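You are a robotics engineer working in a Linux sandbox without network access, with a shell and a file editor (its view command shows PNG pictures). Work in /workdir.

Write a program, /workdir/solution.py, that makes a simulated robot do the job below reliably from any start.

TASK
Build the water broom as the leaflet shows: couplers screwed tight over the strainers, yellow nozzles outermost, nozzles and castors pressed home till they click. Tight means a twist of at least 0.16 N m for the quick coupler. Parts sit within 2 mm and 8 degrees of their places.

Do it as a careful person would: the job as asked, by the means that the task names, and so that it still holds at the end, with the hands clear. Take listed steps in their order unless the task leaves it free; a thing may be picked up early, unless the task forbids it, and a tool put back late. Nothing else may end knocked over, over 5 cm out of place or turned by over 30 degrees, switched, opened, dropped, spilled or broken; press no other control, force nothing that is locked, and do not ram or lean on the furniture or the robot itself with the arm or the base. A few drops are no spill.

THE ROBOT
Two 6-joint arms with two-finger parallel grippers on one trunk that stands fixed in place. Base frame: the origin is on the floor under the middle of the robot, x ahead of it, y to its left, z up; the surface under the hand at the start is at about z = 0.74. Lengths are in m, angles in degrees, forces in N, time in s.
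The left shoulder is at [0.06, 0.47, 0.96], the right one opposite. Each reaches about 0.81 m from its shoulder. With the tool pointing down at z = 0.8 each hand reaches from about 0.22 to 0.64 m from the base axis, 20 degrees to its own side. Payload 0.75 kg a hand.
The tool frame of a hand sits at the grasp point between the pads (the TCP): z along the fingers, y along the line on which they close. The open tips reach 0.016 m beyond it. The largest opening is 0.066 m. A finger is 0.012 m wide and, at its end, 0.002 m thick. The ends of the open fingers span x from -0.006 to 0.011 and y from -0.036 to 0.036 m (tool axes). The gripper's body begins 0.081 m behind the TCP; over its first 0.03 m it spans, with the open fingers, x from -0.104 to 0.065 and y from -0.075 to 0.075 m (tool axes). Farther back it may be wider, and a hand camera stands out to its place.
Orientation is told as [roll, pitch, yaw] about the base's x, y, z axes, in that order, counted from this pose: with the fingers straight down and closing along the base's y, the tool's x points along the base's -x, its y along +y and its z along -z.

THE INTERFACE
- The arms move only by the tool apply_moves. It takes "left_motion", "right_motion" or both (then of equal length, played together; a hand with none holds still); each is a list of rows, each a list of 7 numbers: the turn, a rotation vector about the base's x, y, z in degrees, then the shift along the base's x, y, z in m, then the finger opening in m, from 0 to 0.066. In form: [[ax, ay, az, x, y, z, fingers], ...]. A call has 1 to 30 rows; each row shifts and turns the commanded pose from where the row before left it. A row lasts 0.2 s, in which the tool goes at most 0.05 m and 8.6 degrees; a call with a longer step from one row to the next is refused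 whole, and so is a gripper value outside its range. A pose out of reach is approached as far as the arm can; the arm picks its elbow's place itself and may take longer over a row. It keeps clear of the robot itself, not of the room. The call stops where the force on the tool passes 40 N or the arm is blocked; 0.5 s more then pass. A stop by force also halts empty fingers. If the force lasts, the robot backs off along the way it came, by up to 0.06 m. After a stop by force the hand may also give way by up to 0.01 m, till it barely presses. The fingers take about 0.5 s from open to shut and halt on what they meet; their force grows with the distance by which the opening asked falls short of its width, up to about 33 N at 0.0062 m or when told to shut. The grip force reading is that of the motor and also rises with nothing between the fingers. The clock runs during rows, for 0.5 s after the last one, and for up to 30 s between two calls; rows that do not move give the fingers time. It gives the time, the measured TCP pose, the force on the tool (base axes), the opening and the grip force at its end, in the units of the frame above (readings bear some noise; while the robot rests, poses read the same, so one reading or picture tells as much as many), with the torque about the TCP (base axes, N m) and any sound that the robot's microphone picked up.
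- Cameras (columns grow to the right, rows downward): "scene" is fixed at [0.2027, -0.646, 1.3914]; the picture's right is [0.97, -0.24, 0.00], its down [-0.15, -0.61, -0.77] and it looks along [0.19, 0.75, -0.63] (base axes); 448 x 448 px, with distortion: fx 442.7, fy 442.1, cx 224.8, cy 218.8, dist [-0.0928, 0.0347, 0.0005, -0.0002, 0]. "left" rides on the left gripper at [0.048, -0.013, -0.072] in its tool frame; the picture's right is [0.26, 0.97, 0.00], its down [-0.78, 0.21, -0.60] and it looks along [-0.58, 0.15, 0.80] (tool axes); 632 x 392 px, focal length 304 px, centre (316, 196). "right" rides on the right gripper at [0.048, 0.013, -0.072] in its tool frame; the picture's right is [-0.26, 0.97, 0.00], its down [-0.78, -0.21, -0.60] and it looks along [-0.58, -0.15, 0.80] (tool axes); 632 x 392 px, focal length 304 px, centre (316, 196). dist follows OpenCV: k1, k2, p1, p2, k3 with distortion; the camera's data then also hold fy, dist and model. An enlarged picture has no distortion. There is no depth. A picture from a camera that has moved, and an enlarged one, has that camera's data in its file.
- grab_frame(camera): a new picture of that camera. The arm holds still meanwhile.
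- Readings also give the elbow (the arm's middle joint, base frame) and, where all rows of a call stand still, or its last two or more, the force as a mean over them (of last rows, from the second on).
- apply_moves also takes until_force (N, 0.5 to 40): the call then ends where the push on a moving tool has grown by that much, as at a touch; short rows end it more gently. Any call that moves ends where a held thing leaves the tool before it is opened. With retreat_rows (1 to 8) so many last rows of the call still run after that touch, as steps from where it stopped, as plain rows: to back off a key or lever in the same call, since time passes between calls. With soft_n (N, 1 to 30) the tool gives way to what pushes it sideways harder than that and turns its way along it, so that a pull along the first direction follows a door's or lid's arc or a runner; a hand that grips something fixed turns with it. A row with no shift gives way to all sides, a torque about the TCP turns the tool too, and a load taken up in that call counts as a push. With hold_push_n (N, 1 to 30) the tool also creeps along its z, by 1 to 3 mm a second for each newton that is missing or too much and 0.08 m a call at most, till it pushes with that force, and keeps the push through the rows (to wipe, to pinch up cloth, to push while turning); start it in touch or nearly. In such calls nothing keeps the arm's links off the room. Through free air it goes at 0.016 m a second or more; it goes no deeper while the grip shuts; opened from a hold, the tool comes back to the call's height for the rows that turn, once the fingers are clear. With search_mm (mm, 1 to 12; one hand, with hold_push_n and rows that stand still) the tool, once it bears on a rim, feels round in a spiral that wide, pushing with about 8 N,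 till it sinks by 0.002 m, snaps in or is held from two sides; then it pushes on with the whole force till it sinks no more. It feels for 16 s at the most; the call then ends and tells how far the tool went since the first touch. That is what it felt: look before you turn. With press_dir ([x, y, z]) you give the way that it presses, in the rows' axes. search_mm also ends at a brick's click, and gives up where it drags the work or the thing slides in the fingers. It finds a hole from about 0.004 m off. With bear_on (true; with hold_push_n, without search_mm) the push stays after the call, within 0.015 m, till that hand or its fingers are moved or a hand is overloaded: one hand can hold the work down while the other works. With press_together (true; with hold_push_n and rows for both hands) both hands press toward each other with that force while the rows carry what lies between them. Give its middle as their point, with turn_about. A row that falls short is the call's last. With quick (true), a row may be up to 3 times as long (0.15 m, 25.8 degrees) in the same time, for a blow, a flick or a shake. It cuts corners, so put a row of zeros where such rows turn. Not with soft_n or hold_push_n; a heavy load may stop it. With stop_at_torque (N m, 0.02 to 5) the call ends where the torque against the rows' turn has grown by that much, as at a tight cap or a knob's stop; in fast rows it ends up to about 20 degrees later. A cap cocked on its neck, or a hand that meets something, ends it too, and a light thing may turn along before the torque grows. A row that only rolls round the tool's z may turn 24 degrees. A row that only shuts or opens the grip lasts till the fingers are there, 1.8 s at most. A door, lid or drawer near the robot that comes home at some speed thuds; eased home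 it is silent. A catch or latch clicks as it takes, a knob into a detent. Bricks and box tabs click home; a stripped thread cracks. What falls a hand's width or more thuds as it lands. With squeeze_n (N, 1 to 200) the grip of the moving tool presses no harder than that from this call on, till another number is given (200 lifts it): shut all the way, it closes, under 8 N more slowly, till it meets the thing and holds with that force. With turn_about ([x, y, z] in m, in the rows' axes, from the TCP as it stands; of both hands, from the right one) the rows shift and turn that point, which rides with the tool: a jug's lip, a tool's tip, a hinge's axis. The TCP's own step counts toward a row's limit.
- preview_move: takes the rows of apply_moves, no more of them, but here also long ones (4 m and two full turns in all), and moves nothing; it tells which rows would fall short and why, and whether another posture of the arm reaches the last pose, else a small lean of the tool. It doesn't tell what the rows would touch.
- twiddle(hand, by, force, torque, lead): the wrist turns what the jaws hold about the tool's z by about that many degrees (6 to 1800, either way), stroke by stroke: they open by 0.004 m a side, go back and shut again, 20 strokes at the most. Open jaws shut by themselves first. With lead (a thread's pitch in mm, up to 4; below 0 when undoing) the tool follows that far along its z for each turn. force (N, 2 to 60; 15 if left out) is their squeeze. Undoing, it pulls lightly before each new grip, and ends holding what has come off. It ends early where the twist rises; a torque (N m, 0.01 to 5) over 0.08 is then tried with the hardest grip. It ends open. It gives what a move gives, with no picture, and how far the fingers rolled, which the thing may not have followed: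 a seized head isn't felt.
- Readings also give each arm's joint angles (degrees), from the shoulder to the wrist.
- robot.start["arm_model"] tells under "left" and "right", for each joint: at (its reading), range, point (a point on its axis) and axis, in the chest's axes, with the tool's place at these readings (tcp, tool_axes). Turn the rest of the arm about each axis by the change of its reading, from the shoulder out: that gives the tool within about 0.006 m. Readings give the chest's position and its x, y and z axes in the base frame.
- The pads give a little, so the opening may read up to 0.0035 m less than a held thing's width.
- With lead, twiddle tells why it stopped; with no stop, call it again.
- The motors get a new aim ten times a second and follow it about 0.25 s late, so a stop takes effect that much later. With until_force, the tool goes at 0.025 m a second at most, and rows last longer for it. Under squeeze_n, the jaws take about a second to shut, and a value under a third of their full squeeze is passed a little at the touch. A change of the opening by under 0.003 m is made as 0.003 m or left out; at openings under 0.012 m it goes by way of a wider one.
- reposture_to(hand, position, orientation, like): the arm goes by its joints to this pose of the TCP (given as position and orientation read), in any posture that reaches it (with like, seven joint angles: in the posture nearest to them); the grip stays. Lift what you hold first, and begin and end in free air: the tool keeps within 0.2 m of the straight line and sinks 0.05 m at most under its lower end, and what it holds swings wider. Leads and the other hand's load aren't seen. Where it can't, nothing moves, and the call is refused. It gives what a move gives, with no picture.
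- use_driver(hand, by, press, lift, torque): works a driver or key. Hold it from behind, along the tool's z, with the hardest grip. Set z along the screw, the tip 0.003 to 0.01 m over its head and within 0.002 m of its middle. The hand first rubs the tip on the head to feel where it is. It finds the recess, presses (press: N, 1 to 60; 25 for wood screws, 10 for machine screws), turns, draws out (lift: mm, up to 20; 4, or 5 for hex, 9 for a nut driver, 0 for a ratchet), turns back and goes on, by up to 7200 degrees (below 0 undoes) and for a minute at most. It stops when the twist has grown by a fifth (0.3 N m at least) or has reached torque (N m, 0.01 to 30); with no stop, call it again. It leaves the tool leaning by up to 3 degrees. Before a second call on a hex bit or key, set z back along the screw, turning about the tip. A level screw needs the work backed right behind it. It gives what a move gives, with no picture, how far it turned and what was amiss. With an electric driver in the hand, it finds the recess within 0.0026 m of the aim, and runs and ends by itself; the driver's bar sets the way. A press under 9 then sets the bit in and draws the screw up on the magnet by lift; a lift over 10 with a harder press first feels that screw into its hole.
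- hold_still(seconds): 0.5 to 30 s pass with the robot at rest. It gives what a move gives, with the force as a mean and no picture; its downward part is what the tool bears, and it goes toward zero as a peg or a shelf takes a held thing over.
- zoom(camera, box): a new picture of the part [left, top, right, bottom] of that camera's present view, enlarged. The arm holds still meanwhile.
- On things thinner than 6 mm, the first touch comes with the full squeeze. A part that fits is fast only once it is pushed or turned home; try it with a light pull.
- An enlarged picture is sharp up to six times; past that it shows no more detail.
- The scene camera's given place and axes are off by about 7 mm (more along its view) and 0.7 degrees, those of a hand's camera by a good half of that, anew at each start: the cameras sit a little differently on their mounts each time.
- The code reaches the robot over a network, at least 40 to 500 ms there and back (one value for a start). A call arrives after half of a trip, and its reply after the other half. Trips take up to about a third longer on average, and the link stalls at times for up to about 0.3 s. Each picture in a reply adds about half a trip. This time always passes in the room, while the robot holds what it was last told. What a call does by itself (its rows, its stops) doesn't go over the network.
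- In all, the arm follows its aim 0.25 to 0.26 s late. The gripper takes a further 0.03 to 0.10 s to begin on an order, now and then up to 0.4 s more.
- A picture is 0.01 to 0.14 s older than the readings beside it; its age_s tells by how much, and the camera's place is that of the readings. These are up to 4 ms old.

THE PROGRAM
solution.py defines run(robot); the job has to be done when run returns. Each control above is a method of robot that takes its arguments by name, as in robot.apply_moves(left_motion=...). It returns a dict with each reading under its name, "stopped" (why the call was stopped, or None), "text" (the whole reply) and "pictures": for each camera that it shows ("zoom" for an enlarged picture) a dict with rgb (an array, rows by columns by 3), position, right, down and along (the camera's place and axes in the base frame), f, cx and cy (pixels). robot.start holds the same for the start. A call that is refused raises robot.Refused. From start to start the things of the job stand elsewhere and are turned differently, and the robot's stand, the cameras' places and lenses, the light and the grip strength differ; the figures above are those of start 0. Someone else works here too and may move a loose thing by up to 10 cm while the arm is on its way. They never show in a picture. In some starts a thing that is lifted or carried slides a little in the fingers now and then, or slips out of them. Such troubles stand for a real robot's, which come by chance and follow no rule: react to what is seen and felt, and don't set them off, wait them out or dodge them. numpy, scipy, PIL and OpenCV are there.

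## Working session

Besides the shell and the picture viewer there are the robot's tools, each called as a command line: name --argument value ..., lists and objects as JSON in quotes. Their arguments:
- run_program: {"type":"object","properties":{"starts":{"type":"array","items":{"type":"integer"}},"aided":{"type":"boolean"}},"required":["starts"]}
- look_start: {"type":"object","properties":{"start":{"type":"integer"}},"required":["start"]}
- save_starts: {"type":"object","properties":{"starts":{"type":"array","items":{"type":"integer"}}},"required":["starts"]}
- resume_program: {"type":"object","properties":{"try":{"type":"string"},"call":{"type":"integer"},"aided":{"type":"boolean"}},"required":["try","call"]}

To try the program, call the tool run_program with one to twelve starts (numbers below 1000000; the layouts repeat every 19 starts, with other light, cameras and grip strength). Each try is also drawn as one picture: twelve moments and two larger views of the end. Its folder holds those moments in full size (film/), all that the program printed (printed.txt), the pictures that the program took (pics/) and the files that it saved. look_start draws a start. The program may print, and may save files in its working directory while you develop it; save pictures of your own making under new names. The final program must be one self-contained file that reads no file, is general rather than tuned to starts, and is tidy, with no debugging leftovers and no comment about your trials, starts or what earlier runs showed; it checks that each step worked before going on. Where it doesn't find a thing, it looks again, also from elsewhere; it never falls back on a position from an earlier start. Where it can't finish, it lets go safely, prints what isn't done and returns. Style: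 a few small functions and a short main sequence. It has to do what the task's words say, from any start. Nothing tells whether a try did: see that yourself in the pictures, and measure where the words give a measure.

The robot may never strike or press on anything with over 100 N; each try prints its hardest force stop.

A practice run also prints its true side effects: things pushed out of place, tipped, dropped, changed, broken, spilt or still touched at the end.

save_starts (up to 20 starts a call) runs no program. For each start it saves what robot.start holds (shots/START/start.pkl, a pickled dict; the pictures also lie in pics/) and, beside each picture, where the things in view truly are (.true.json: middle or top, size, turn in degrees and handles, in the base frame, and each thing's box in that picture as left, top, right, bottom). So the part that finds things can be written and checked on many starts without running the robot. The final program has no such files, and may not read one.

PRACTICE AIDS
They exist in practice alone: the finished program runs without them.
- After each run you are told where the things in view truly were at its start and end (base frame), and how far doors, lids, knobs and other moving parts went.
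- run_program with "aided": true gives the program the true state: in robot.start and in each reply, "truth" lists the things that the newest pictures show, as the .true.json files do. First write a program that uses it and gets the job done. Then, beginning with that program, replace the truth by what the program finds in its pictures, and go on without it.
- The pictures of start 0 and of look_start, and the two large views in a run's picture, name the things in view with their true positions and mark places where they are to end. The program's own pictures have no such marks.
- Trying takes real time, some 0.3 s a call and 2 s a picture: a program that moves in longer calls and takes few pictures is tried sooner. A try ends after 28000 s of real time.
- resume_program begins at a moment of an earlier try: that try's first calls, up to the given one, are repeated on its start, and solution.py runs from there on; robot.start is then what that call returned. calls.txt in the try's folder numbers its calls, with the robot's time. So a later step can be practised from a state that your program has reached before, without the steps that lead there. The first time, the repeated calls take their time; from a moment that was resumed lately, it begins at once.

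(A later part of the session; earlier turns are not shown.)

```bash
cd /workdir && cat scene.py plan.py
```

```text
from arm import *


# ---------------------------------------------------------------- the parts and where they lie

Hold = collections.namedtuple("Hold", "height girth side roll trail", defaults=(0, 0))
ANY, ALONG_WHEEL, ACROSS_WHEEL = None, 0, np.pi / 2
HEADINGS = np.arange(24) * 15 * DEG


class Kind:
    """A sort of part. sizes are, in mm: its height, the height of the middle of its coloured solids, and the lowest
    that fingertips may reach when it is fitted. holds are the heights and radii at which it can be gripped, the
    side from which, and how far off its axis; it is fitted by the first, and a short part can also be taken by its
    ends. levels are the heights of its foot over the table: where it meets what takes it, where it
    comes to rest, and when it is home. rolls are the turns about its axis that make it look different."""

    def __init__(self, name, colour, shape, coloured, sizes, holds, levels, rolls=(0,)):
        self.name, self.colour, self.shape, self.rolls = name, colour, shape, np.array(rolls) * DEG
        self.height, self.middle, self.low = np.array(sizes) * MM
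        self.mouth, self.rest, self.home = np.array(levels) * MM
        self.coloured = [shape.corners[k] for k in coloured]
        self.holds = [Hold(height * MM, girth * MM, side, 0, sum(off) * MM) for height, girth, side, *off in holds]
        if self.height < 0.04:
            self.holds += [Hold(self.height / 2, self.height / 2, ANY, roll * DEG) for roll in (-90, 90)]

    def lowest(self, T):
        return apply(T, np.vstack(self.shape.corners))[:, 2].min()

    def resting(self, point, azimuth, tilt, roll):
        """Its pose on a level surface with its middle over point."""
        R = turn(UP * azimuth) @ turn(EY * tilt) @ turn(UP * roll)
        return pose(point - R[:, 2] * [1, 1, 0] * self.middle - UP * self.lowest(pose(R=R)), R)


STRAINER = Kind("strainer", "blue", strainer_shape(), [1], (20, 15, 11.5), [(16, 6.7, ANY)], (PORT_TOP, 33.8, 33.8))
COUPLER = Kind("coupler", "brass", coupler_shape(), [0, 1, 2], (35.5, 18, 15), [(26, 12.85, ANY), (6.5, 13.8, ANY)],
               (54, 37.6, BAR_TOP), (0, 20, 40))
YELLOW, GREEN = (Kind(colour + " nozzle", colour, nozzle_shape(), [1], (26, 19.5, 15), [(20.5, 10.5, ANY), (5, 5.5, ANY)],
                      (68.5, 61.5, 55.5)) for colour in ("yellow", "green"))
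SPACER = Kind("spacer", "red", spacer_shape(), [0], (14, 7, 2.5), [(7, 10.9, ANY)], (PIN_TOP, BAR_TOP, BAR_TOP))
CASTOR = Kind("castor", "black", castor_shape(), [0, 1, 2], (67, 33, 2),
              [(11, 10.9, ACROSS_WHEEL), (11, 10.9, ALONG_WHEEL), (48, 19, ACROSS_WHEEL, 3), (42, 11.4, ALONG_WHEEL)],
              (PIN_TOP, 47.6, 46.5), (0, 90, 180, 270))
KINDS = {STRAINER: 4, COUPLER: 4, YELLOW: 2, GREEN: 2, SPACER: 2, CASTOR: 2}
BENCH, SURROUNDINGS = bench_shape(), surroundings_shape()
PLACE = np.eye(4)
TABLE, AREA = ((-0.305, 0.055), (-0.29, 0.44)), ((-0.32, 0.06), (-0.4, 0.46))
NEXT_TABLE = np.array([(x, y, 0) for x in (-0.25, 0.2) for y in (-0.296, -0.5)])
TOPS = (BAR_TOP, -15, 15, -1, 169), (17, -181, -89, 33, 217), (6.3, -36, 36, -1, 190), (0, -999, 999, -1, 999)
POSSIBLE, LIKELY, SURE = 0.55, 0.8, 0.97


def colours(pic, table):
    """A mask for each colour of part, judged against the table's colour under the same light."""
    r, g, b = np.moveaxis(np.log(pic.smooth + 6) - table, 2, 0)
    warm = (g - b > 0.22) & (r - g > -0.4)
    return {"blue": (b - g + 0.6 * (r - g) > 0.3) & (g - r > 0.3), "red": r - g > 0.4, "brass": warm,
            "green": (g - r > 0.75) & (g - b > 0.05), "yellow": warm & (g - b > 0.6),
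            "black": (r < -0.9) & (np.abs(b - g - 0.33) < 0.25) & (np.abs(g - r - 0.3) < 0.25)}


def evidence(pic, kind, T, share, mask, free):
    """How well a fitted pose explains the picture: by its edges, and by the colour within its outline."""
    covered = outline(pic, kind.coloured, T)
    near = outline(pic, kind.shape.corners, T, grow=int(2 * MM * pic.f / T[2, 3]))
    rim = outline(pic, kind.shape.corners, T, grow=int(5 * MM * pic.f / T[2, 3])) & ~near
    inside = (mask & covered & free).sum() / max((covered & free).sum(), 1)
    return share + 0.4 * min(inside, 0.6) - 0.5 * (mask & rim & free).sum() / max((rim & free).sum(), 1)


def fit_part(pics, camera, kind, T, freedom, screens, rough=True):
    """Fits a part, starting from the pose T. Gives the pose, the share of edge points found and their number."""
    centre = pose(UP * kind.height / 2)
    T, share, count, _ = fit(pics, [(kind.shape, inv(centre))], inv(camera) @ T @ centre, freedom, screens, rough)
    return camera @ T @ inv(centre), share, count


def recognise(pic, camera, kinds, point, table, free, screens):
    """The evidence for, kind and pose of the part that an enlarged picture most likely shows over point."""
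    masks, results = colours(pic, table), [(0, None, None)]
    sigma = 1.3 * MM * pic.f / np.linalg.norm(point - camera[:3, 3])

    def try_out(kind, T):
        T, share, count = fit_part([pic], camera, kind, T, spread(8, 2.5), screens)
        if kind is SPACER and T[2, 2] - 0.3 * T[0, 2] < 0:
            T = T @ pose(UP * kind.height, DOWN)
        if count > 40:
            results.append((evidence(pic, kind, inv(camera) @ T, share, masks[kind.colour], free), kind, T))

    def try_tilt(kind, place, tilt, count):
        reach = 0.35 * kind.height + 4 * MM
        shifts = grid((-reach, reach), (-reach, reach), 1.2 * MM + kind.height / 50)
        turns = itertools.product(HEADINGS, kind.rolls) if tilt % 180 else [(0, a) for a in HEADINGS]
        poses = [kind.resting(place, azimuth, tilt * DEG, roll) for azimuth, roll in turns]
        for T in likeliest(pic, camera, kind.shape, poses, shifts, free, count, sigma):
            try_out(kind, T)

    for kind, (tilt, count) in itertools.product(kinds, ((90, 4), (0, 1), (180, 1))):
        try_tilt(kind, point, tilt, count)
    for tilt, kind in itertools.product((70, 110, 50, 130), kinds):
        if max(r[0] for r in results) < 0.88:
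            try_tilt(kind, point * [1, 1, 0], tilt, 2)
    for size in (18, 36, 18, 10):
        best, kind, T = max(results, key=lambda r: r[0])
        if kind is None or best > (SURE if size < 30 else LIKELY):
            continue
        for axis in np.r_[np.eye(3), -np.eye(3)]:
            try_out(kind, about(apply(T, UP * kind.height / 2), T[:3, :3] @ axis * size * DEG) @ T)
    return max(results, key=lambda r: r[0])


class Part:
    """A part at the pose T, with the evidence for it and the tool poses in which taking it has failed."""

    def __init__(self, kind, T, score=1.0):
        self.kind, self.T, self.score, self.seated, self.failed, self.moves = kind, T, score, False, [], 0
        self.hold = kind.holds[0]

    @property
    def centre(self):
        return apply(self.T, UP * self.kind.height / 2)

    def distance(self, point):
        return np.linalg.norm((self.centre - point)[:2])

    def ground(self, eye):
        """Moves the pose along the line of sight from eye, if a few mm will set it on what lies under it."""
        rise, sight = support(self.centre)[2] - self.kind.lowest(self.T), eye - self.centre
        if abs(rise) < 5 * MM:
            self.T = shifted(self.T, sight * rise / sight[2])
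        return self


def support(point):
    """The point of the bar, a plate, the fixture or the table that lies under point."""
    x, y = np.clip([point[0] / MM, abs(point[1]) / MM], -900, 900)
    return np.r_[point[:2], next(z * MM for z, x0, x1, y0, y1 in TOPS if x0 < x < x1 and y0 < y < y1)]


class View:
    """A picture from a hand's camera. The bench's edges in it show where the camera truly is."""

    def __init__(self, arm, parts):
        self.arm, self.pic = arm, arm.picture()
        self.fingers = (fingers_shape(arm.width), inv(arm.mount), MM)
        self.fixed = [(BENCH, PLACE)] + [(p.kind.shape, p.T) for p in parts if p.seated]
        sway, rng = arm.sway(), np.random.default_rng(0)
        fits = [self.fit_bench([self.pic], arm.tool, sway)]
        while len(fits) < 12 and max(f[0] for f in fits) < 0.7 and fits[0][1] > 100:
            fits.append(self.fit_bench([self.pic], nudged(arm.tool, 1.5 * sway @ rng.normal(size=6)), sway))
        self.share, self.count, tool, information = max(fits, key=lambda f: f[0] * (f[1] > 120))
        self.sure = self.share > 0.62 and self.count > 120
        self.moved = len(fits), gap(tool, arm.tool)
        if self.sure:
            arm.learn(tool, information)

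    def fit_bench(self, pics, tool, sway, rough=True, margin=2 * MM):
        """Fits the tool's pose by the bench. Gives the share of edge points found, their number, pose, information."""
        arm, here = self.arm, pose(tool[:3, 3])
        T = inv(tool @ arm.mount) @ here
        axes = np.kron(np.eye(2), T[:3, :3])
        held = [(arm.held.kind.shape, inv(arm.mount) @ arm.grip, margin)] if arm.held else []
        T, share, count, information = fit(pics, [(shape, inv(here) @ A) for shape, A in self.fixed], T, axes @ sway,
                                           [self.fingers] + held, rough)
        return share, count, here @ inv(T) @ inv(arm.mount), axes.T @ information @ axes

    def refine(self, pic):
        """Sharpens the tool's pose by an enlarged picture."""
        if self.sure:
            self.share, self.count, tool, _ = self.fit_bench([self.pic, pic], self.arm.tool, spread(0.4, 1), False, 0.6 * MM)
            self.arm.learn(tool)

    def free(self, pic):
        return ~outline(pic, self.fingers[0].corners, self.fingers[1], int(pic.f / 70))

    def screens(self, part=None):
        """What may hide a part."""
        things = [(shape, T) for shape, T in self.fixed if part is None or T is not part.T]
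        return [self.fingers] + [(shape, inv(self.arm.camera) @ T, -MM) for shape, T in things]

    def table_colour(self):
        pic, T = self.pic, inv(self.arm.camera)
        pts = apply(T, grid(*TABLE, 0.008))
        uv = pic.project(pts[pts[:, 2] > 0.02])
        uv = uv[pic.inside(uv)]
        bare = self.free(pic) & ~outline(pic, BENCH.corners + SURROUNDINGS.corners, T)
        colour = np.log(np.array([pic.smooth[v, u] for u, v in uv.astype(int) if bare[v, u]]).reshape(-1, 3) + 6)
        if len(colour) > 20:
            self.arm.table = np.median(colour, 0)
        return self.arm.table

    def spots(self):
        """The colours and places of the patches that may be parts."""
        pic, camera = self.pic, self.arm.camera
        T, found = inv(camera), []
        masks = colours(pic, self.table_colour())
        free = self.free(pic) & ~outline(pic, SURROUNDINGS.corners, T)
        for shape, seat in self.fixed[1:]:
            free &= ~outline(pic, shape.corners, T @ seat, 4)
        tops = [corners[corners[:, 2] > 0.016] for corners in BENCH.corners if corners[:, 0].min() < -0.15]
        masks["black"] &= ~outline(pic, BENCH.corners, T, 1) | outline(pic, tops, T)
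        masks["green"] &= ~outline(pic, [NEXT_TABLE], T)
        scale = pic.f * MM / camera[2, 3] * 0.85
        for colour, size, least in (("blue", 4, 0.1), ("red", 7, 0.15), ("green", 6, 0.15), ("brass", 8, 0.15),
                                    ("black", 15, 0.13)):
            blur = cv2.GaussianBlur((masks[colour] & free).astype(np.float32), (0, 0), size * scale)
            for v, u in np.argwhere((blur > least) & (blur == cv2.dilate(blur, np.ones((int(3 * size * scale) | 1,) * 2)))):
                ray = camera[:3, :3] @ pic.ray((u, v))
                hits = [support(camera[:3, 3] + ray * ((z + 14) * MM - camera[2, 3]) / ray[2]) for z, *_ in TOPS]
                point = next(hit for hit, (z, *_) in zip(hits, TOPS) if hit[2] >= z * MM)
                inside = all(lo < x < hi for x, (lo, hi) in zip(point, AREA))
                if inside and ray[2] < -0.7 * np.linalg.norm(ray):
                    found.append((colour, point))
        return found

    def identify(self, kinds, point):
        size = max(kind.height for kind in kinds)
        pic = self.arm.enlarged(self.pic, point + UP * 0.012, 0.6 * size + 0.012)
        return recognise(pic, self.arm.camera, kinds, point, self.arm.table, self.free(pic), self.screens())

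    def locate(self, pic, part, poses, freedom, enough=LIKELY):
        """Fits a part to an enlarged picture from the poses in turn. Gives the best fit's evidence and pose."""
        camera, free, best = self.arm.camera, self.free(pic), (0, poses[0])
        mask = colours(pic, self.arm.table)[part.kind.colour]
        for T in poses:
            T, share, count = fit_part([pic], camera, part.kind, T, freedom, self.screens(part))
            score = evidence(pic, part.kind, inv(camera) @ T, share, mask, free) * (count > 40)
            best = max(best, (score, T), key=lambda b: b[0])
            if score > enough:
                break
        return best

    def shows(self, point, radius):
        """Whether a ball is wholly in sight."""
        uv = self.pic.project(apply(inv(self.arm.camera), point + circle(radius, 0, 12)))
        return self.pic.inside(uv).all() and self.free(self.pic)[tuple(uv.astype(int).T[::-1])].all()
from scene import *


# ---------------------------------------------------------------- choosing grasps

class Obstacles:
    """The table, the bench and some parts, as convex solids."""

    def __init__(self, parts):
        things = [(BENCH, PLACE), (SURROUNDINGS, PLACE)] + [(p.kind.shape, p.T) for p in parts]
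        self.planes = [planes @ inv(T) for shape, T in things for planes in shape.solids]
        corners = [apply(T, c) for shape, T in things for c in shape.corners]
        self.lo, self.hi = (np.array([f(c, 0) for c in corners]) + d for f, d in ((np.min, -0.012), (np.max, 0.012)))

    def room(self, T, opening, back=0.0):
        """The least room, up to a few mm, that the gripper has at T and as it backs off from there."""
        pts, margin = hand_cloud(round(opening, 4), back)
        pts = apply(T, pts)
        room = np.minimum(pts[:, 2] + MM - margin, 5 * MM).min()
        for k in np.flatnonzero(((self.lo < pts.max(0)) & (self.hi > pts.min(0))).all(1)):
            near = ((pts > self.lo[k]) & (pts < self.hi[k])).all(1)
            if near.any():
                planes = self.planes[k]
                room = min(room, ((pts[near] @ planes[:, :3].T + planes[:, 3]).max(1) - margin[near]).min())
        return room


@functools.lru_cache(None)
def hand_cloud(opening, back):
    """The gripper's points, with those that it sweeps when it backs off, and the margin that each should keep."""
    pts = hand_points(opening)
    margin = 1.5 * MM + 0.03 * (0.016 - pts[:, 2])
    if back:
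        return np.r_[pts, pts[::2] - UP * back], np.r_[margin, margin[::2]]
    return pts, margin


Grasp = collections.namedtuple("Grasp", "merit arm hold tilt G opening")
Move = collections.namedtuple("Move", "merit part grasp direct")
DEPTHS = 9 * MM, 6.5 * MM, 4 * MM
BACK_OFF = 0.04
SEATING_TILTS = np.array([25, 33, 40, 46, 52, 57, 62]) * DEG
CARRYING_TILTS = np.array([0, 15, -15, 30, -30, 45, 55, 70, -70, 90, -90, 110, -110, 125, -125, 135, -135, 145]) * DEG
GOOD, POOR = 2.0, 0.3


def pinching(point, azimuth, tilt, depth):
    """The tool's pose with point so deep between the fingertips."""
    return pose(point, tool_axes(azimuth, tilt)) @ pose(UP * (depth - 0.016))


def grasp_pose(kind, hold, tilt, depth, around):
    """The tool in the part's frame, tilted against its axis, with the fingertips clear of the part's ends."""
    tips = [tool_axes(around, tilt)[2] @ [x * MM, 0, depth] for x in (-4.3, 6)]
    height = hold.height
    if abs(tilt) < 70 * DEG and hold is kind.holds[0]:
        height = max(height, kind.low - min(tips))
    elif abs(tilt) > 105 * DEG:
        height = min(height, kind.height - 2.5 * MM - max(tips))
    return pinching((hold.trail, 0, height), around, tilt, depth) @ pose(R=turn(UP * hold.roll))


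def snug(kind, G, girth):
    """Whether the fingers can shut to girth without meeting the part anywhere else."""
    return kind.shape.distance(apply(G, hand_cloud(round(2 * girth, 4), 0)[0])).min() > -MM


def usable(arm, T):
    """The joints' ease at T and above it, where the tool points down enough."""
    if T[2, 2] > -np.cos(66 * DEG) or abs(T[2, 1]) > 0.45:
        return -1
    return min(arm.ease(T), arm.ease(shifted(T, UP * 0.05)) + 1, arm.ease(shifted(T, UP * 0.12)) + 5)


def merit(ease, room):
    return min(ease, 12) / 12 + min(room, 4 * MM) / (2 * MM) - 3 * (room < 0)


def grasps(arm, part, hold, obstacles, tilts):
    """The best way to take a part by a hold for each of the tilts. In a tight place the hand may be off centre."""
    kind, T, found = part.kind, part.T, []
    arounds = np.arctan2(-T[2, 1], -T[2, 0]) + np.arange(30) * 12 * DEG
    if hold.side is not ANY:
        arounds = arounds[np.abs(np.sin(arounds - hold.side)) < 0.37]
    dodges = [side * d for side in (-1, 1) for d in [EY * 2 * MM] + [EX * 4 * MM] * bool(hold.roll)]

    def rate(G, opening, worth):
        room = obstacles.room(T @ G, opening, BACK_OFF)
        repeats = sum(np.linalg.norm(gap(T @ G, F)[:3]) < 14 * DEG for F in part.failed)
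        return Grasp(worth + merit(ease, room) - 3 * abs((T @ G)[2, 1]) - repeats, arm, hold, tilt, G, opening), room

    for tilt in [np.pi / 2] if hold.roll else tilts:
        options = []
        for around in arounds:
            ease = usable(arm, T @ grasp_pose(kind, hold, tilt, DEPTHS[0], around))
            for depth, spare in itertools.product(DEPTHS, (12 * MM, 7 * MM)) if ease > 0 else ():
                G, opening = grasp_pose(kind, hold, tilt, depth, around), 2 * hold.girth + spare
                worth = (depth + spare / 2 - 15 * MM) / (6 * MM)
                grasp, room = rate(G, opening, worth)
                options.append((grasp, G))
                if -7 * MM < room < MM and spare < 8 * MM and depth < DEPTHS[0]:
                    options += [(rate(G @ pose(d), opening, worth - 0.5)[0], G) for d in dodges]
                if room > 3 * MM or room < -14 * MM:
                    break
        options.sort(key=lambda o: -o[0].merit)
        found += itertools.islice((grasp for grasp, G in options if snug(kind, G, hold.girth)), 1)
    return found


def setting(grasp, poses, obstacles):
    """The merit of the best of the poses to set a part down in, and that pose."""
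    options = [(-99, None)]
    for T in poses:
        ease = usable(grasp.arm, T @ grasp.G)
        if ease > 0:
            options.append((merit(ease, obstacles.room(T @ grasp.G, 2 * grasp.hold.girth + 8 * MM, BACK_OFF)) + ease / 100, T))
    return max(options, key=lambda o: o[0])


def seatings(kind, y, step=15):
    """A part's poses on the seat at y. A castor's wheel lies along the bar."""
    turns = (90, -90) if kind is CASTOR else range(0, 360, step)
    return [pose((0, y * MM, kind.home), turn(UP * a * DEG)) for a in turns]


def rests(kind, grasp, point):
    """The poses in which a held part can be left over point, standing or lying. Where the fingertips reach lower
    than the part, it is let go a little over the surface."""
    tips = apply(grasp.G, hand_cloud(round(2 * grasp.hold.girth, 4), 0)[0])
    roll = -np.arctan2(grasp.G[1, 2], grasp.G[0, 2])
    ways = [(np.pi / 2, roll, 5 * MM)] + [(0, 0, 2 * MM)] * (kind not in (YELLOW, GREEN))
    for (tilt, roll, drop), azimuth in itertools.product(ways, HEADINGS[::2]):
        T = kind.resting(point, azimuth, tilt, roll)
        yield shifted(T, UP * np.clip(point[2] + 3.5 * MM - apply(T, tips)[:, 2].min(), 0, drop))


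class Planner:
    """Finds the next move that brings a part of some kind to the seat at y: straight there, by a resting place
    from which it can be taken in a better way or by the other arm, or by first moving a part that is in the way."""

    def __init__(self, arms, parts, kind, y):
        self.arms, self.parts, self.kind, self.y = arms, parts, kind, y

    def tilts(self):
        """For each arm, the tilts with which it can reach the seat."""
        kind, hold, fitted = self.kind, self.kind.holds[0], self.round_seat([p for p in self.parts if p.seated])
        arounds = [0] if hold.side is ANY else hold.side + np.array([-20, 0, 20]) * DEG

        def reaches(arm, tilt, around):
            grasp = Grasp(0, arm, hold, tilt, grasp_pose(kind, hold, tilt, DEPTHS[0], around), 0)
            return setting(grasp, seatings(kind, self.y), fitted)[0] > 0

        return {arm: [tilt for tilt in SEATING_TILTS if any(reaches(arm, tilt, a) for a in arounds)] for arm in self.arms}

    def round_seat(self, parts):
        return Obstacles([p for p in parts if not p.seated or p.distance(EY * self.y * MM) > 0.01])

    def others(self, *parts):
        return [p for p in self.parts if p not in parts]

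    def direct(self, part, others):
        best, obstacles, at_seat = Move(-99, part, None, True), Obstacles(others), self.round_seat(others)
        for arm in self.arms:
            for grasp in grasps(arm, part, self.kind.holds[0], obstacles, self.tilts[arm]):
                if 1.1 * grasp.merit + 0.3 > best.merit:
                    worth = setting(grasp, seatings(self.kind, self.y), at_seat)[0]
                    worth = min(worth, grasp.merit) + 0.1 * (worth + grasp.merit) - 0.5 * grasp.tilt
                    best = max(best, Move(worth, part, grasp, True), key=lambda m: m.merit)
        return best

    def resting_places(self, kind, others):
        """Some level, free places apart from each other, the roomiest first."""
        size, chosen = 0.6 * kind.height + 0.008, []
        places = [support(p) for p in grid((-0.235, -0.1), (-0.2, 0.26), 0.02)]
        flat = [p for p in places if all(support(p + d)[2] == p[2] for d in circle(size, 0, 8))
                and (p[2] == 0 or (p[0] > -0.14 and abs(p[1]) < 0.16 and kind is not CASTOR))]
        space = [min([o.distance(p) - o.kind.height / 2 for o in others] + [0.08]) for p in flat]
        middle = np.mean([arm.root[1, 3] for arm in self.arms])
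        for p, room in sorted(zip(flat, space), key=lambda f: 0.1 * abs(f[0][1] - middle) - f[1]):
            if room > size and all(np.linalg.norm(p - c) > 0.05 for c in chosen):
                chosen.append(p)
        return chosen[:8]

    def rest(self, part, firsts):
        """Of the grasps firsts, the one with which a part can best be left somewhere and taken on from there.
        Gives the merit, the grasp and the pose to leave the part in."""
        others, best = self.others(part), (-99, None, None)
        obstacles = Obstacles(others)
        for point in self.resting_places(part.kind, others):
            onward = {}
            for grasp in firsts:
                for T in rests(part.kind, grasp, point) if grasp.merit > best[0] + 0.1 else ():
                    worth = min(grasp.merit, setting(grasp, [T], obstacles)[0])
                    if worth > best[0] + 0.1:
                        left = Part(part.kind, shifted(T, UP * (point[2] - part.kind.lowest(T))))
                        way = tuple(T[:3, 2].round(2)), part.kind is CASTOR and tuple(T[:3, 1].round())
                        if way not in onward:
                            onward[way] = self.direct(left, others).merit if part.kind is self.kind else 9
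                        best = max(best, (min(worth, max(onward[way], -1 - 3 * part.moves)), grasp, T), key=lambda b: b[0])
            if best[0] > min(GOOD, max(g.merit for g in firsts) - 0.2):
                break
        return best

    def carrying(self, part, others):
        """A few good grasps to carry a part with, by its other holds too if the first will not do."""
        obstacles, found = Obstacles(others), []
        for hold in part.kind.holds:
            if max([g.merit for g in found], default=0) < 1:
                found += [g for arm in self.arms for g in grasps(arm, part, hold, obstacles, CARRYING_TILTS)]
        return sorted(found, key=lambda g: 0.3 * (part.T @ g.G)[2, 2] - g.merit)[:8]

    def relay(self, part):
        firsts = self.carrying(part, self.others(part))
        worth, grasp, _ = self.rest(part, firsts) if firsts else (-99, None, None)
        return Move(worth, part, grasp, False)

    def clearing(self, part):
        """The moves that take a neighbour out of a part's way."""
        def ease(*gone):
            return max([g.merit for g in self.carrying(part, self.others(part, *gone))], default=-99)

        now = ease()
        for other in self.others(part) if now < POOR else ():
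            if not other.seated and other.distance(part.centre) < 0.09:
                freed = ease(other)
                if freed > now + 1.5:
                    move = self.relay(other)
                    yield move._replace(merit=min(move.merit, freed) - 0.3)

    def best(self):
        def worth(move):
            return move.merit - 0.8 * (not move.direct) - 0.4 * len(move.part.failed) - 2 * (move.part.score < LIKELY)

        loose = [p for p in self.parts if not p.seated]
        loose = [p for p in loose if p.distance(EY * self.y * MM) < 0.016] or [p for p in loose if p.kind is self.kind]
        moves = [self.direct(part, self.others(part)) if part.kind is self.kind else self.relay(part) for part in loose]
        for part in loose:
            if max(map(worth, moves)) < GOOD - 1:
                moves.append(self.relay(part))
        for part in loose:
            if max(m.merit for m in moves) < POOR:
                moves += self.clearing(part)
        return max((m for m in moves if m.grasp), key=worth, default=None)


# ---------------------------------------------------------------- choosing how to turn a coupler

TURNING_OPENING = 0.037


class Sweep:
    """The headings lo to hi, in degrees, through which an arm can swing round a coupler that it holds at point.
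    It comes and goes at the heading door."""

    def __init__(self, arm, point, tilt, depth):
        self.arm, self.point, self.tilt, self.depth = arm, point, tilt, depth
        self.lo = self.hi = self.door = None

    def at(self, azimuth, sunk=0.0):
        return pinching(self.point - UP * sunk, azimuth * DEG, self.tilt * DEG, self.depth)

    def path(self, start, end, sunk=0.0):
        steps = np.linspace(0, 1, int(abs(end - start) / 8) + 2)[1:]
        return [self.arm.joints(self.at(start + k * (end - start), k * sunk)) for k in steps]


def sweeps(arms, point, depth, ease, obstacles):
    for arm, tilt in itertools.product(arms, range(30, 67, 4)):
        sweep = Sweep(arm, point, tilt, depth)

        def clear(azimuth, back=0.0):
            T = sweep.at(azimuth)
            return arm.ease(T) > ease and obstacles.room(T, TURNING_OPENING, back) > -1.5 * MM

        for good, azimuths in itertools.groupby(range(-120, 121, 4), clear):
            azimuths = list(azimuths)
            doors = {a: min(usable(arm, sweep.at(a)), 14) - abs(a) / 30 for a in azimuths if good and clear(a, BACK_OFF)
                     and usable(arm, sweep.at(a)) > 1 and arm.ease(sweep.at(a) @ pose(-UP * BACK_OFF)) > 3}
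            if doors:
                found = Sweep(arm, point, tilt, depth)
                found.lo, found.hi, found.door = azimuths[0], azimuths[-1], max(doors, key=doors.get)
                yield found
```

```bash
cd /workdir && cat task.py work.py rec.py main.py
```

```text
from plan import *


# ---------------------------------------------------------------- getting about and finding things

class Stuck(Exception):
    """The job cannot go on."""


class Mishap(Stuck):
    """Something went wrong that another try may mend."""


LOOKOUTS = (-0.05, -0.22), (-0.22, -0.2), (-0.22, -0.05), (-0.22, 0.08), (-0.22, 0.25), (-0.05, 0.28), (-0.05, 0.12)


def overview(arm, point, distance=0.33):
    """A tool pose from which the camera sees a point of the table as steeply as the arm's reach allows."""
    for tilt in range(-20, 50, 5):
        R = tool_axes(arm.bearing(point), tilt * DEG)
        T = pose(point - R @ apply(arm.mount, unit(np.array([0.03, -0.27, 1])) * distance), R)
        if arm.ease(T) > 5:
            break
    return T


class Survey:
    """The two arms and what is known of the parts."""

    def __init__(self, robot):
        self.arms = [Arm(robot, "left"), Arm(robot, "right")]
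        self.parts, self.hints, self.rounds = [], [], 0

    def ceiling(self):
        held = [arm.held for arm in self.arms]
        return 0.03 + max([PIN_TOP * MM] + [p.centre[2] + p.kind.height / 2 for p in self.parts if p not in held])

    def go(self, arm, T, opening=None):
        """Parks the other arm, and brings this one to T over everything."""
        for other in self.arms:
            if other is not arm and not other.parked:
                self.park(other)
        arm.error = np.zeros(6)
        arm.follow(arm.travel(T, self.ceiling(), opening), rest=True)
        miss = gap(T, arm.tool)
        say('  go', arm.hand, T[:3, 3] * 1e3, 'miss', miss * U6, 'q', arm.q / DEG)
        if np.linalg.norm(miss[:3]) > 12 * DEG or np.linalg.norm(miss[3:]) > 0.035:
            raise Mishap(f"the {arm.hand} hand did not get to its place")

    def park(self, arm):
        arm.follow(arm.travel(arm.root @ pose((0.23, 0, 0.09), DOWN), self.ceiling()))
        arm.parked = True

    def see_bench(self, arm, points, middle, reach):
        """Looks at the points in turn till the bench shows within reach of middle. Gives its pose from the camera."""
        for point in points:
            self.go(arm, overview(arm, np.array([*point, 0])))
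            pic, camera = arm.picture(), arm.camera
            fingers = (fingers_shape(arm.width), inv(arm.mount), MM)
            free = ~outline(pic, fingers[0].corners, fingers[1], 4)
            poses = [pose((*middle, 0), turn(UP * a * DEG)) for a in range(-12, 13, 3)]
            shifts = grid((-reach[0], reach[0]), (-reach[1], reach[1]), 0.005)
            fits = [fit([pic], [(BENCH, PLACE)], inv(camera) @ T, spread(3, 6), [fingers], reaches=(6, 3, 3))
                    for T in likeliest(pic, camera, BENCH, poses, shifts, free, 4)]
            T, share, count, _ = max(fits, key=lambda f: (f[1] - 0.5) * f[2])
            say('bench', arm.hand, share, count, (camera @ T)[:3, 3] * 1e3)
            if share > 0.68 and count > 500:
                return T
        raise Stuck("the spray bar was not found")

    def find_bench(self):
        """Finds the bench, whose frame is used from then on, and lets each arm learn where it stands."""
        left, right = self.arms
        T = self.see_bench(left, [(0.5, 0.08), (0.47, 0.16), (0.45, 0)], (0.57, 0.07), (0.12, 0.2))
        origin = (left.camera @ T)[:3, 3] * [1, 1, 0]
        for arm in self.arms:
            arm.root = shifted(arm.root, -origin)
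        left.learn(inv(T) @ inv(left.mount))
        self.scan(left)
        T = self.see_bench(right, [(-0.05, -0.08), (-0.08, -0.16), (-0.1, 0)], (0, 0), (0.06, 0.06))
        right.learn(inv(T) @ inv(right.mount))
        self.scan(right)

    def scan(self, arm):
        """Adds the parts that the camera shows now and that are not well known yet."""
        view = View(arm, self.parts)
        for colour, point in view.spots():
            kinds = [kind for kind in KINDS if kind.colour == colour or (colour, kind) == ("brass", YELLOW)]
            size = kinds[0].height
            known = any(p.kind in kinds and p.score > LIKELY and p.distance(point) < 0.5 * size + 0.002 for p in self.parts)
            if not known and view.shows(point + UP * 0.012, 0.6 * size):
                score, kind, T = view.identify(kinds, point)
                say('  spot', colour, point * 1e3, round(float(score), 2), kind and (kind.name, Part(kind, T).centre * 1e3, T[:3, 2] * 10))
                if score > POSSIBLE:
                    self.note(Part(kind, T, score).ground(arm.camera[:3, 3]))

    def note(self, part):
        """Keeps a sighting unless there is a better one of the same thing, and drops needless doubtful ones."""
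        rivals = [p for p in self.parts if p.distance(part.centre) < (0.022 if p.kind is part.kind is CASTOR else 0.012)]
        if all(not p.seated and p.score < part.score for p in rivals):
            self.parts[:] = [p for p in self.parts if p not in rivals] + [part]
        self.parts[:] = [p for p in self.parts if p.score > LIKELY or self.known(p.kind) < KINDS[p.kind]]

    def known(self, kind):
        return sum(p.kind is kind and p.score > LIKELY for p in self.parts)

    def forget(self, part, *places):
        """Drops a part that is no longer where it was, and notes where to look for it first."""
        self.parts.remove(part)
        self.hints = [place[:2] for place in (part.centre, *places)] + self.hints

    def hunt(self, kinds):
        """Looks over the bench till all parts of the kinds are known, each time from other places."""
        offset = heading(2.4 * self.rounds)[:2] * 0.05 * (self.rounds > 0)
        points, self.hints = self.hints + [offset + point for point in LOOKOUTS], []
        for point in points:
            if all(self.known(kind) >= KINDS[kind] for kind in kinds):
                break
            arm = min(self.arms, key=lambda a: np.linalg.norm(a.root[:2, 3] - point))
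            self.go(arm, overview(arm, np.array([*point, 0]), 0.33 - 0.04 * (self.rounds % 2)), WIDE)
            self.scan(arm)
        self.rounds += 1
from task import *


# ---------------------------------------------------------------- handling the parts

FAIR = 0.72
PITCH, TURNS, TIGHT = 1.41 * MM, 3.15, 0.28
PUSHES = 8, 15, 21, 27, 33


def tolerance(turning, shifting, rising=None):
    return np.r_[np.array([1, 1, 3]) * turning * DEG, np.array([shifting, shifting, rising or shifting]) * MM]


def offset(T, seat):
    """How far beside and above seat a part at T is, and how much it leans against it."""
    return np.linalg.norm((T - seat)[:2, 3]), T[2, 3] - seat[2, 3], angle(T[:3, 2], seat[:3, 2])


def present_grasp(arm):
    return Grasp(9, arm, arm.held.hold, 0, inv(arm.grip), 0)


def back_off(arm, opening):
    arm.follow([opening] + arm.line(arm.tool @ pose(-UP * BACK_OFF), 0.01), rest=True, onward=True)


def push_home(arm, T, point):
    """Presses harder and harder at T till there is a click, and tells whether there was."""
    before = arm.clicks
    for force in PUSHES:
        arm.bear(T, point, force)
        say('  push', force, np.array(arm.reply[arm.hand + '_force']), gap(arm.tool, T) * U6, arm.reply.get('heard'))
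        if arm.clicks > before:
            break
    arm.bear(T, point, 0)
    return arm.clicks > before


class Job(Survey):
    def look_at(self, arm, part):
        """The evidence for a part near its last known place, and its pose."""
        kind, view = part.kind, View(arm, self.parts)
        pic = arm.enlarged(view.pic, part.centre, 0.6 * kind.height + 0.012)
        rolls = kind.rolls if kind is COUPLER else [0]
        score, T = view.locate(pic, part, [part.T @ pose(R=turn(UP * a)) for a in rolls], spread(4, 4), np.inf)
        say('  look', kind.name, round(float(score), 2), gap(T, part.T) * U6, 'at', T[:3, 3] * 1e3, T[:3, 2] * 10, 'bench', view.sure, round(float(view.share), 2), view.count, view.moved[0], view.moved[1] * U6)
        if score < LIKELY and not part.seated:
            anew, _, pose_ = recognise(pic, arm.camera, [kind], support(part.centre), arm.table, view.free(pic), view.screens())
            say('  anew', round(float(anew), 2), pose_ is not None and gap(pose_, part.T) * U6)
            if anew > score + 0.05:
                return anew, pose_
        return score, T

    def inspect(self, arm, point=None):
        """Sees where the camera is and how the held part lies in the fingers. Gives the evidence for that."""
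        part, kind = arm.held, arm.held.kind
        if arm.width < part.hold.girth:
            arm.held = None
            self.forget(part, arm.tool[:3, 3], (part.centre + arm.tool[:3, 3]) / 2)
            raise Mishap(f"the {kind.name} slipped out of the fingers")
        view = View(arm, self.parts)
        middle, radius = apply(arm.tool @ arm.grip, UP * kind.height / 2), 0.5 * kind.height + 0.008
        if point is not None:
            middle, radius = (middle + point) / 2, radius + np.linalg.norm(middle - point) / 2
        pic = arm.enlarged(view.pic, middle, radius)
        slides = [shifted(about(UP * 0.008, EY * a * DEG), np.array([x, 0, z]) * MM)
                  for a, x, z in itertools.product((0, -20, 20), (0, -6, 6), (0, -6, 6))]
        freedom = np.kron(np.eye(2), inv(arm.mount)[:3, :3]) * np.r_[np.array([1.5, 6, 1.5]) * DEG, 3 * MM, 0.7 * MM, 3 * MM]
        score, T = view.locate(pic, part, [arm.tool @ slide @ arm.grip for slide in slides], freedom, FAIR)
        say('  inhand', round(float(score), 2), gap(inv(arm.tool) @ T, arm.grip) * U6, 'w', round(arm.width * 1e3, 1), 'bench', view.sure, round(float(view.share), 2), view.count, view.moved[0], view.moved[1] * U6)
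        if score > POSSIBLE:
            arm.grip = inv(arm.tool) @ T
        if point is not None:
            view.refine(pic)
        return score

    def pick(self, move, least):
        """Takes a part, once it is seen from close by with the evidence least."""
        part, grasp = move.part, move.grasp
        arm, hold, kind, planned = grasp.arm, grasp.hold, part.kind, part.T
        part.failed.append(planned @ grasp.G)
        self.go(arm, planned @ grasp.G @ pose(-UP * BACK_OFF), grasp.opening)
        score, part.T = self.look_at(arm, part)
        if score < least:
            part.T = planned
            self.forget(part)
            raise Mishap(f"the {kind.name} is no longer where it was")
        goal = (part.T if kind is CASTOR else frame(part.T[:3, 3], part.T[:3, 2], planned[:3, 0])) @ grasp.G
        part.score, change = max(score, part.score), gap(goal, planned @ grasp.G)
        if np.linalg.norm(change[:3]) > 15 * DEG or np.linalg.norm(change[3:]) > 0.008:
            part.failed.pop()
            raise Mishap(f"the {kind.name} lies otherwise than it was seen")
        arm.follow(arm.line(goal, 0.008), rest=True)
        arm.settle(goal, tolerance(3, 1.2), 3)
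        say('  settled', gap(goal, arm.tool) * U6, np.array(arm.reply[arm.hand + '_force']))
        if np.linalg.norm(gap(goal, arm.tool)[3:]) < 4 * MM:
            arm.follow([2 * hold.girth + 3 * MM, 2 * hold.girth - MM, 0.0])
        say('  width', round(arm.width * 1e3, 1), 'want', round(2e3 * hold.girth, 1))
        if not -6.5 * MM < arm.width - 2 * hold.girth < 1.2 * MM:
            back_off(arm, grasp.opening)
            raise Mishap(f"the fingers did not get hold of the {kind.name}")
        arm.held, arm.grip, part.hold = part, inv(arm.tool) @ part.T, hold
        arm.grip[1, 3] -= apply(arm.grip, (hold.trail, 0, hold.height))[1]
        arm.follow(arm.line(shifted(arm.tool, UP * 0.03), 0.01))
        if self.inspect(arm) < POSSIBLE:
            raise Mishap(f"the {kind.name} lies badly in the fingers")
        part.failed.clear()

    def let_go(self, arm):
        part = arm.held
        part.T, arm.held = arm.tool @ arm.grip, None
        back_off(arm, 2 * part.hold.girth + 9 * MM)

    def put_down(self, arm, planner):
        """Leaves the held part at a free place from which it can be taken well."""
        part = arm.held
        worth, _, T = planner.rest(part, [present_grasp(arm)])
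        if T is None:
            raise Stuck(f"there is no place to put the {part.kind.name} down")
        say('put down', part.kind.name, T[:3, 3] * 1e3, T[:3, 2], round(worth, 2))
        self.go(arm, shifted(T, UP * 0.02) @ inv(arm.grip))
        self.inspect(arm)
        arm.settle(shifted(T, UP * 0.006) @ inv(arm.grip), tolerance(2, 2), 2)
        arm.follow(arm.line(shifted(T, -UP * 0.002) @ inv(arm.grip), 0.003), rest=True)
        say('  down', gap(arm.tool @ arm.grip, T) * U6, np.array(arm.reply[arm.hand + '_force']))
        self.let_go(arm)
        part.moves += 1

    def insert(self, arm, planner):
        """Sets the held part into or over what takes it. Gives the pose that it has when it is home."""
        kind, obstacles = arm.held.kind, planner.round_seat(planner.others(arm.held))
        worth, seat = setting(present_grasp(arm), seatings(kind, planner.y, 5), obstacles)
        if worth < -3.5:
            raise Mishap(f"the {kind.name} cannot be fitted as it lies in the fingers")
        mouth = shifted(seat, UP * (kind.mouth - kind.home))
        self.go(arm, shifted(mouth, UP * 0.02) @ inv(arm.grip))
        for _ in range(8):
            if self.inspect(arm, mouth[:3, 3] - UP * 0.004) < POSSIBLE:
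                break
            aside, above, lean = offset(arm.tool @ arm.grip, mouth)
            say('  foot', ((arm.tool @ arm.grip) - mouth)[:3, 3] * 1e3, 'lean', round(lean / DEG, 1), np.array(arm.reply[arm.hand + '_force']))
            if aside < 4 * MM and above < 0.7 * (kind.rest - kind.mouth):
                return seat
            if aside > 3 * MM or above > -2 * MM:
                if above < 1.5 * MM:
                    arm.follow(arm.line(shifted(arm.tool, UP * (5 * MM - above)), 0.005))
                above = 3 * MM
            goal = shifted(mouth, UP * above) @ inv(arm.grip)
            arm.settle(goal, tolerance(1.5, 1, 1.5), 4)
            say('  aligned', gap(goal, arm.tool) * U6)
            if aside < 9 * MM and lean < 8 * DEG:
                arm.seek()
        raise Mishap(f"the {kind.name} did not go onto its seat")

    def check_seat(self, arm, part, seat, level):
        """Looks whether a part that was let go sits on its seat, at most 3 mm over the height level."""
        score, T = self.look_at(arm, part)
        aside, above, lean = offset(T, seat)
        if score < POSSIBLE:
            self.forget(part)
            raise Mishap(f"the {part.kind.name} is not on its seat")
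        if aside > 3 * MM or T[2, 3] > level + 3 * MM or lean > 8 * DEG:
            part.T = T
            raise Mishap(f"the {part.kind.name} does not sit right")
        part.T, part.seated = frame(seat[:3, 3] + UP * max(above, 0), UP, T[:3, 0]), True

    def click(self, arm, seat, before):
        """Presses the held part home, in the grip and, if that will not do, with the shut fingers on its top."""
        part, T = arm.held, arm.tool @ arm.grip
        T = frame(np.r_[T[:2, 3], seat[2, 3]], UP, T[:3, 0])
        clicked = arm.clicks > before or push_home(arm, T @ inv(arm.grip), T[:3, 3])
        self.let_go(arm)
        if not clicked:
            self.check_seat(arm, part, seat, part.kind.rest)
        part.T, part.seated = seat, True
        axes = arm.tool[:3, :3]
        for _ in range(3):
            if clicked:
                score, T = self.look_at(arm, part)
                if score < FAIR or offset(T, seat)[1] < 2.5 * MM:
                    return
            top = apply(seat, (3 * MM * (part.kind is CASTOR), 0, part.kind.height))
            T = pose(top - 2 * MM * unit(axes[:, 2] * [1, 1, 0]), axes) @ pose(-np.array([6, 0, 16]) * MM)
            self.go(arm, shifted(T, UP * 0.02), 0.0)
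            View(arm, self.parts)
            arm.settle(shifted(T, UP * (part.kind.rest - part.kind.home + 3 * MM)), tolerance(2, 1, 1.5))
            clicked = push_home(arm, T, top) or clicked
            arm.follow(arm.line(shifted(T, UP * 0.015), 0.01) + [0.04] + [arm.joints(T @ pose(-UP * BACK_OFF))], True, True)
        if not clicked:
            raise Stuck(f"the {part.kind.name} did not click home")

    def sweeps(self, part, height, depth, ease):
        obstacles = Obstacles([p for p in self.parts if p.distance(part.centre) > 0.01])
        return list(sweeps(self.arms, np.r_[part.T[:2, 3], height], depth, ease, obstacles))

    def see_coupler(self, arm, part):
        score, T = self.look_at(arm, part)
        if score < POSSIBLE or offset(T, part.T)[0] > 6 * MM:
            raise Mishap("the coupler is not seen on its port")
        part.T = frame(T[:3, 3], UP, T[:3, 0])

    def enter(self, sweep, part, azimuth):
        """Brings the open fingers round a coupler."""
        arm = sweep.arm
        self.go(arm, sweep.at(sweep.door) @ pose(-UP * BACK_OFF), TURNING_OPENING)
        self.see_coupler(arm, part)
        sweep.point = np.r_[part.T[:2, 3], sweep.point[2]]
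        arm.follow(arm.line(sweep.at(sweep.door), 0.008) + sweep.path(sweep.door, azimuth), rest=True)

    def leave(self, sweep, azimuth):
        arm, door = sweep.arm, sweep.at(sweep.door)
        arm.follow([TURNING_OPENING] + sweep.path(azimuth, sweep.door) + arm.line(door @ pose(-UP * BACK_OFF), 0.01, door),
                   rest=True, onward=True)

    def spin(self, part, turns):
        """Turns a coupler clockwise by its sleeve, stroke by stroke; at the thread's end the fingers slip."""
        sweep = max(self.sweeps(part, min(part.T[2, 3], COUPLER.rest) + 0.0245, DEPTHS[0], 4.5), default=None,
                    key=lambda s: min(s.hi - s.lo, 130) - abs(s.tilt - 42) + 15 * (not s.arm.parked))
        if sweep is None or sweep.hi - sweep.lo < 20:
            raise Stuck("there is no room to turn the coupler")
        arm, span = sweep.arm, min(sweep.hi - sweep.lo, 120)
        start = (sweep.hi + sweep.lo + span) / 2
        say('spin', arm.hand, 'tilt', sweep.tilt, sweep.lo, sweep.hi, 'door', sweep.door, 'turns', round(turns, 2))
        self.enter(sweep, part, start)
        for stroke in range(int(np.ceil(turns * 360 / (span - 2)))):
            if stroke:
                arm.follow([TURNING_OPENING] + sweep.path(start - span, start), rest=True, onward=True)
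            arm.settle(sweep.at(start), tolerance(2, 1.5), 2)
            arm.follow([0.0] + sweep.path(start, start - span, 1.5 * MM), onward=True)
            say('  stroke', stroke, 'w', round(arm.width * 1e3, 1), 'twist', round(arm.twist(sweep.point), 2), np.array(arm.reply[arm.hand + '_force']), np.array(arm.reply[arm.hand + '_torque']) * 100, gap(arm.tool, sweep.at(start - span)) * U6)
        self.leave(sweep, start - span)
        self.see_coupler(arm, part)

    def tighten(self, part):
        """Takes a coupler by two flats of its hexagon and turns it on. Tells whether it took the full twist."""
        flats = np.arctan2(part.T[1, 0], part.T[0, 0]) / DEG + np.arange(-270, 271, 60)
        options = [(late / 16 + abs(s.tilt - 48) / 15 + abs(a - s.door) / 100 + 0.7 * s.arm.parked
                    - min(s.arm.ease(s.at(a - late - 6)), 10) / 5, s, a - late)
                   for s in self.sweeps(part, 0.0435, DEPTHS[1], 2) for a in flats for late in (0, 6, 12, 18, 24)
                   if s.lo + 10 <= a - late <= s.hi]
        if not options:
            raise Stuck("there is no room to tighten the coupler")
        _, sweep, start = min(options, key=lambda o: o[0])
        arm = sweep.arm
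        say('tighten', arm.hand, 'tilt', sweep.tilt, sweep.lo, sweep.hi, 'door', sweep.door, 'start', round(start), 'flat', round(flats[5]))
        self.enter(sweep, part, start)
        arm.follow(sweep.path(start, start - 7), onward=True)
        friction = arm.twist(sweep.point)
        arm.follow(sweep.path(start - 7, start), rest=True)
        arm.settle(sweep.at(start), tolerance(1.5, 1.2), 3)
        arm.follow([0.0], onward=True)
        say('  hex', 'friction', round(friction, 2), 'w', round(arm.width * 1e3, 1), 'twist', round(arm.twist(sweep.point), 2))
        for azimuth in start - 1.25 * np.arange(1, 14):
            arm.follow(sweep.path(azimuth + 1.25, azimuth), onward=True)
            twist = arm.twist(sweep.point) - friction
            say('  hex', round(azimuth), 'w', round(arm.width * 1e3, 1), 'twist', round(twist, 2), np.array(arm.reply[arm.hand + '_force']), gap(arm.tool, sweep.at(azimuth)) * U6)
            if twist > TIGHT:
                break
        self.leave(sweep, azimuth)
        return twist > TIGHT

    def screw(self, part):
        turns = TURNS
        for _ in range(6):
            try:
                self.spin(part, turns)
                left = (part.T[2, 3] - COUPLER.home) / PITCH
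                if left < 0.8 and self.tighten(part):
                    part.T[2, 3] = COUPLER.home
                    return
                turns = np.clip(left + 0.3, 0.6, TURNS)
            except Mishap as mishap:
                say('MISHAP', mishap)
                report(f"{mishap}; trying again")
        raise Stuck("the coupler could not be screwed tight")

    def attempt(self, kind, y, least):
        """Makes one move toward fitting a part of the kind at y, and tells whether the part is fitted now."""
        planner = Planner(self.arms, self.parts, kind, y)
        for arm in self.arms:
            if arm.held:
                self.put_down(arm, planner)
        if self.hints or not any(p.kind is kind and not p.seated and p.score > LIKELY for p in self.parts):
            self.hunt([kind])
        move = planner.best()
        if move is None or move.merit < -7.5:
            for part in self.parts:
                part.failed, part.moves = [], 0
            raise Mishap(f"no {kind.name} was found that can be taken")
        part, arm = move.part, move.grasp.arm
        say('move', part.kind.name, part.centre * 1e3, part.T[:3, 2], arm.hand, 'tilt', round(move.grasp.tilt / DEG), 'direct', move.direct, 'merit', round(move.merit, 2))
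        self.pick(move, least)
        if not move.direct:
            return False
        clicks = arm.clicks
        seat = self.insert(arm, planner)
        if kind in (YELLOW, GREEN, CASTOR):
            self.click(arm, seat, clicks)
            return True
        self.let_go(arm)
        self.check_seat(arm, part, seat, kind.rest)
        if kind is COUPLER:
            self.screw(part)
        return True

    def mount(self, kind, y):
        for tries in range(14):
            try:
                if self.attempt(kind, y, max(FAIR - 0.025 * tries, POSSIBLE)):
                    return
            except Mishap as mishap:
                say('MISHAP', mishap)
                report(f"{mishap}; trying again")
        raise Stuck(f"a {kind.name} could not be fitted")

    def stand_clear(self):
        """Puts down what is held and takes both hands away."""
        for arm in self.arms:
            if arm.held:
                try:
                    self.put_down(arm, Planner(self.arms, self.parts, None, 0))
                except Stuck as why:
                    print(why)
        for arm in self.arms:
            if not arm.parked:
                self.park(arm)
import pickle, time, os
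np.set_printoptions(linewidth=200, suppress=True, precision=1)
U6 = np.array([1 / DEG] * 3 + [1e3] * 3)
class Rec:
    def __init__(s, robot):
        s.r = robot; s.start = robot.start; s.Refused = robot.Refused; s.f = open('log.pk', 'wb'); s.n = 0; s.truth = None
        s.note('start', {}, robot.start)
    def note(s, n, k, r, dt=0):
        r = dict(r); r['pictures'] = {c: dict(p, rgb=None, jpg=cv2.imencode('.jpg', p['rgb'], [cv2.IMWRITE_JPEG_QUALITY, 97])[1]) for c, p in r.get('pictures', {}).items()}
        r['n'] = s.n; r['arms'] = {a.hand: (a.tool, a.q, a.mount, a.width, a.held and a.held.kind.name, a.grip) for a in JOB.arms} if JOB else None
        s.truth = r.get('truth') or s.truth; s.time = r.get('time') or getattr(s, 'time', 0)
        pickle.dump((n, k, r, dt), s.f); s.f.flush()
    def __getattr__(s, n):
        f = getattr(s.r, n)
        def g(**k):
            t = time.time(); r = f(**k); s.n += 1; s.note(n, k, r, time.time() - t)
            for line in r.get('text', '').split('\n'):
                if n not in ('grab_frame', 'zoom') and not line.startswith(('time', 'left_', 'right_', 'chest', 'left joints', 'right joints')) and line.strip(): say('   TEXT', line[:110])
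            return r
        return g
JOB = None
def say(*a):
    print(f'[{REC.n} {REC.time:.0f}]', *a, file=LOG, flush=True)
def checkpoint(job, label):
    say('checkpoint', label)
    arms = [{k: (job.parts.index(v) if k == 'held' and v is not None else v) for k, v in vars(a).items() if k not in ('robot', 'reply')} for a in job.arms]
    pickle.dump(dict(n=REC.n, arms=arms, parts=[dict(vars(p), kind=p.kind.name, hold=p.kind.holds.index(p.hold)) for p in job.parts],
                     rest={k: [(a.name, b) for a, b in v] if k == 'to_do' else v for k, v in vars(job).items() if k not in ('arms', 'parts', 'robot')}), open(f'ck_{label}.pkl', 'wb'))
def restore(robot, run, label):
    S = pickle.load(open(f'/workdir/runs/{run}/ck_{label}.pkl', 'rb')); job = Job.__new__(Job); REC.n = S['n']
    job.parts = []; job.arms = []; vars(job).update(S['rest']); job.robot = robot
    job.to_do = [([k for k in KINDS if k.name == a][0], b) for a, b in job.to_do]
    for d in S['parts']:
        p = Part([k for k in KINDS if k.name == d['kind']][0], d['T']); vars(p).update({k: v for k, v in d.items() if k != 'kind'}); p.hold = p.kind.holds[d.get('hold', 0)]; job.parts.append(p)
    for d in S['arms']:
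        a = Arm.__new__(Arm); vars(a).update(d); a.robot = robot; a.reply = robot.start; a.held = None if d['held'] is None else job.parts[d['held']]; job.arms.append(a)
    return job
def begin(robot, resume=None):
    global REC, LOG, JOB
    LOG = open('say.txt', 'w'); REC = Rec(robot)
    JOB = restore(REC, *resume) if resume else Job(REC)
    return JOB
def report(*a): pass
def steps(job):
    """The leaflet's steps in order, each a kind of part and its place along the bar. The ports nearest to the
    robot's middle come first, so that a hand can come in from the free side."""
    middle = np.mean([arm.root[1, 3] for arm in job.arms])
    ports = sorted(PORTS, key=lambda y: abs(y * MM - middle))
    return ([(STRAINER, y) for y in ports] + [(COUPLER, y) for y in ports]
            + [(YELLOW if y in (PORTS[0], PORTS[-1]) else GREEN, y) for y in ports]
            + [(SPACER, y) for y in PINS] + [(CASTOR, y) for y in PINS])


def run(robot):
    job = begin(robot, RESUME)
    to_do = steps(job)
    try:
        if not RESUME:
            job.find_bench()
            job.hunt(KINDS)
            job.to_do = steps(job)
        to_do = job.to_do
        while to_do:
            checkpoint(job, 16 - len(to_do))
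            job.mount(*to_do[0])
            to_do.pop(0)
    except (Stuck, robot.Refused) as why:
        say('STUCK', why)
        print(f"Stopped: {why}. Not done:", len(to_do))
    except Exception:
        import traceback
        say('Traceback', traceback.format_exc())
        print('CRASH')
    job.stand_clear()
    say('END', len(to_do), REC.time, 'cpu', time.process_time())


RESUME = None
```

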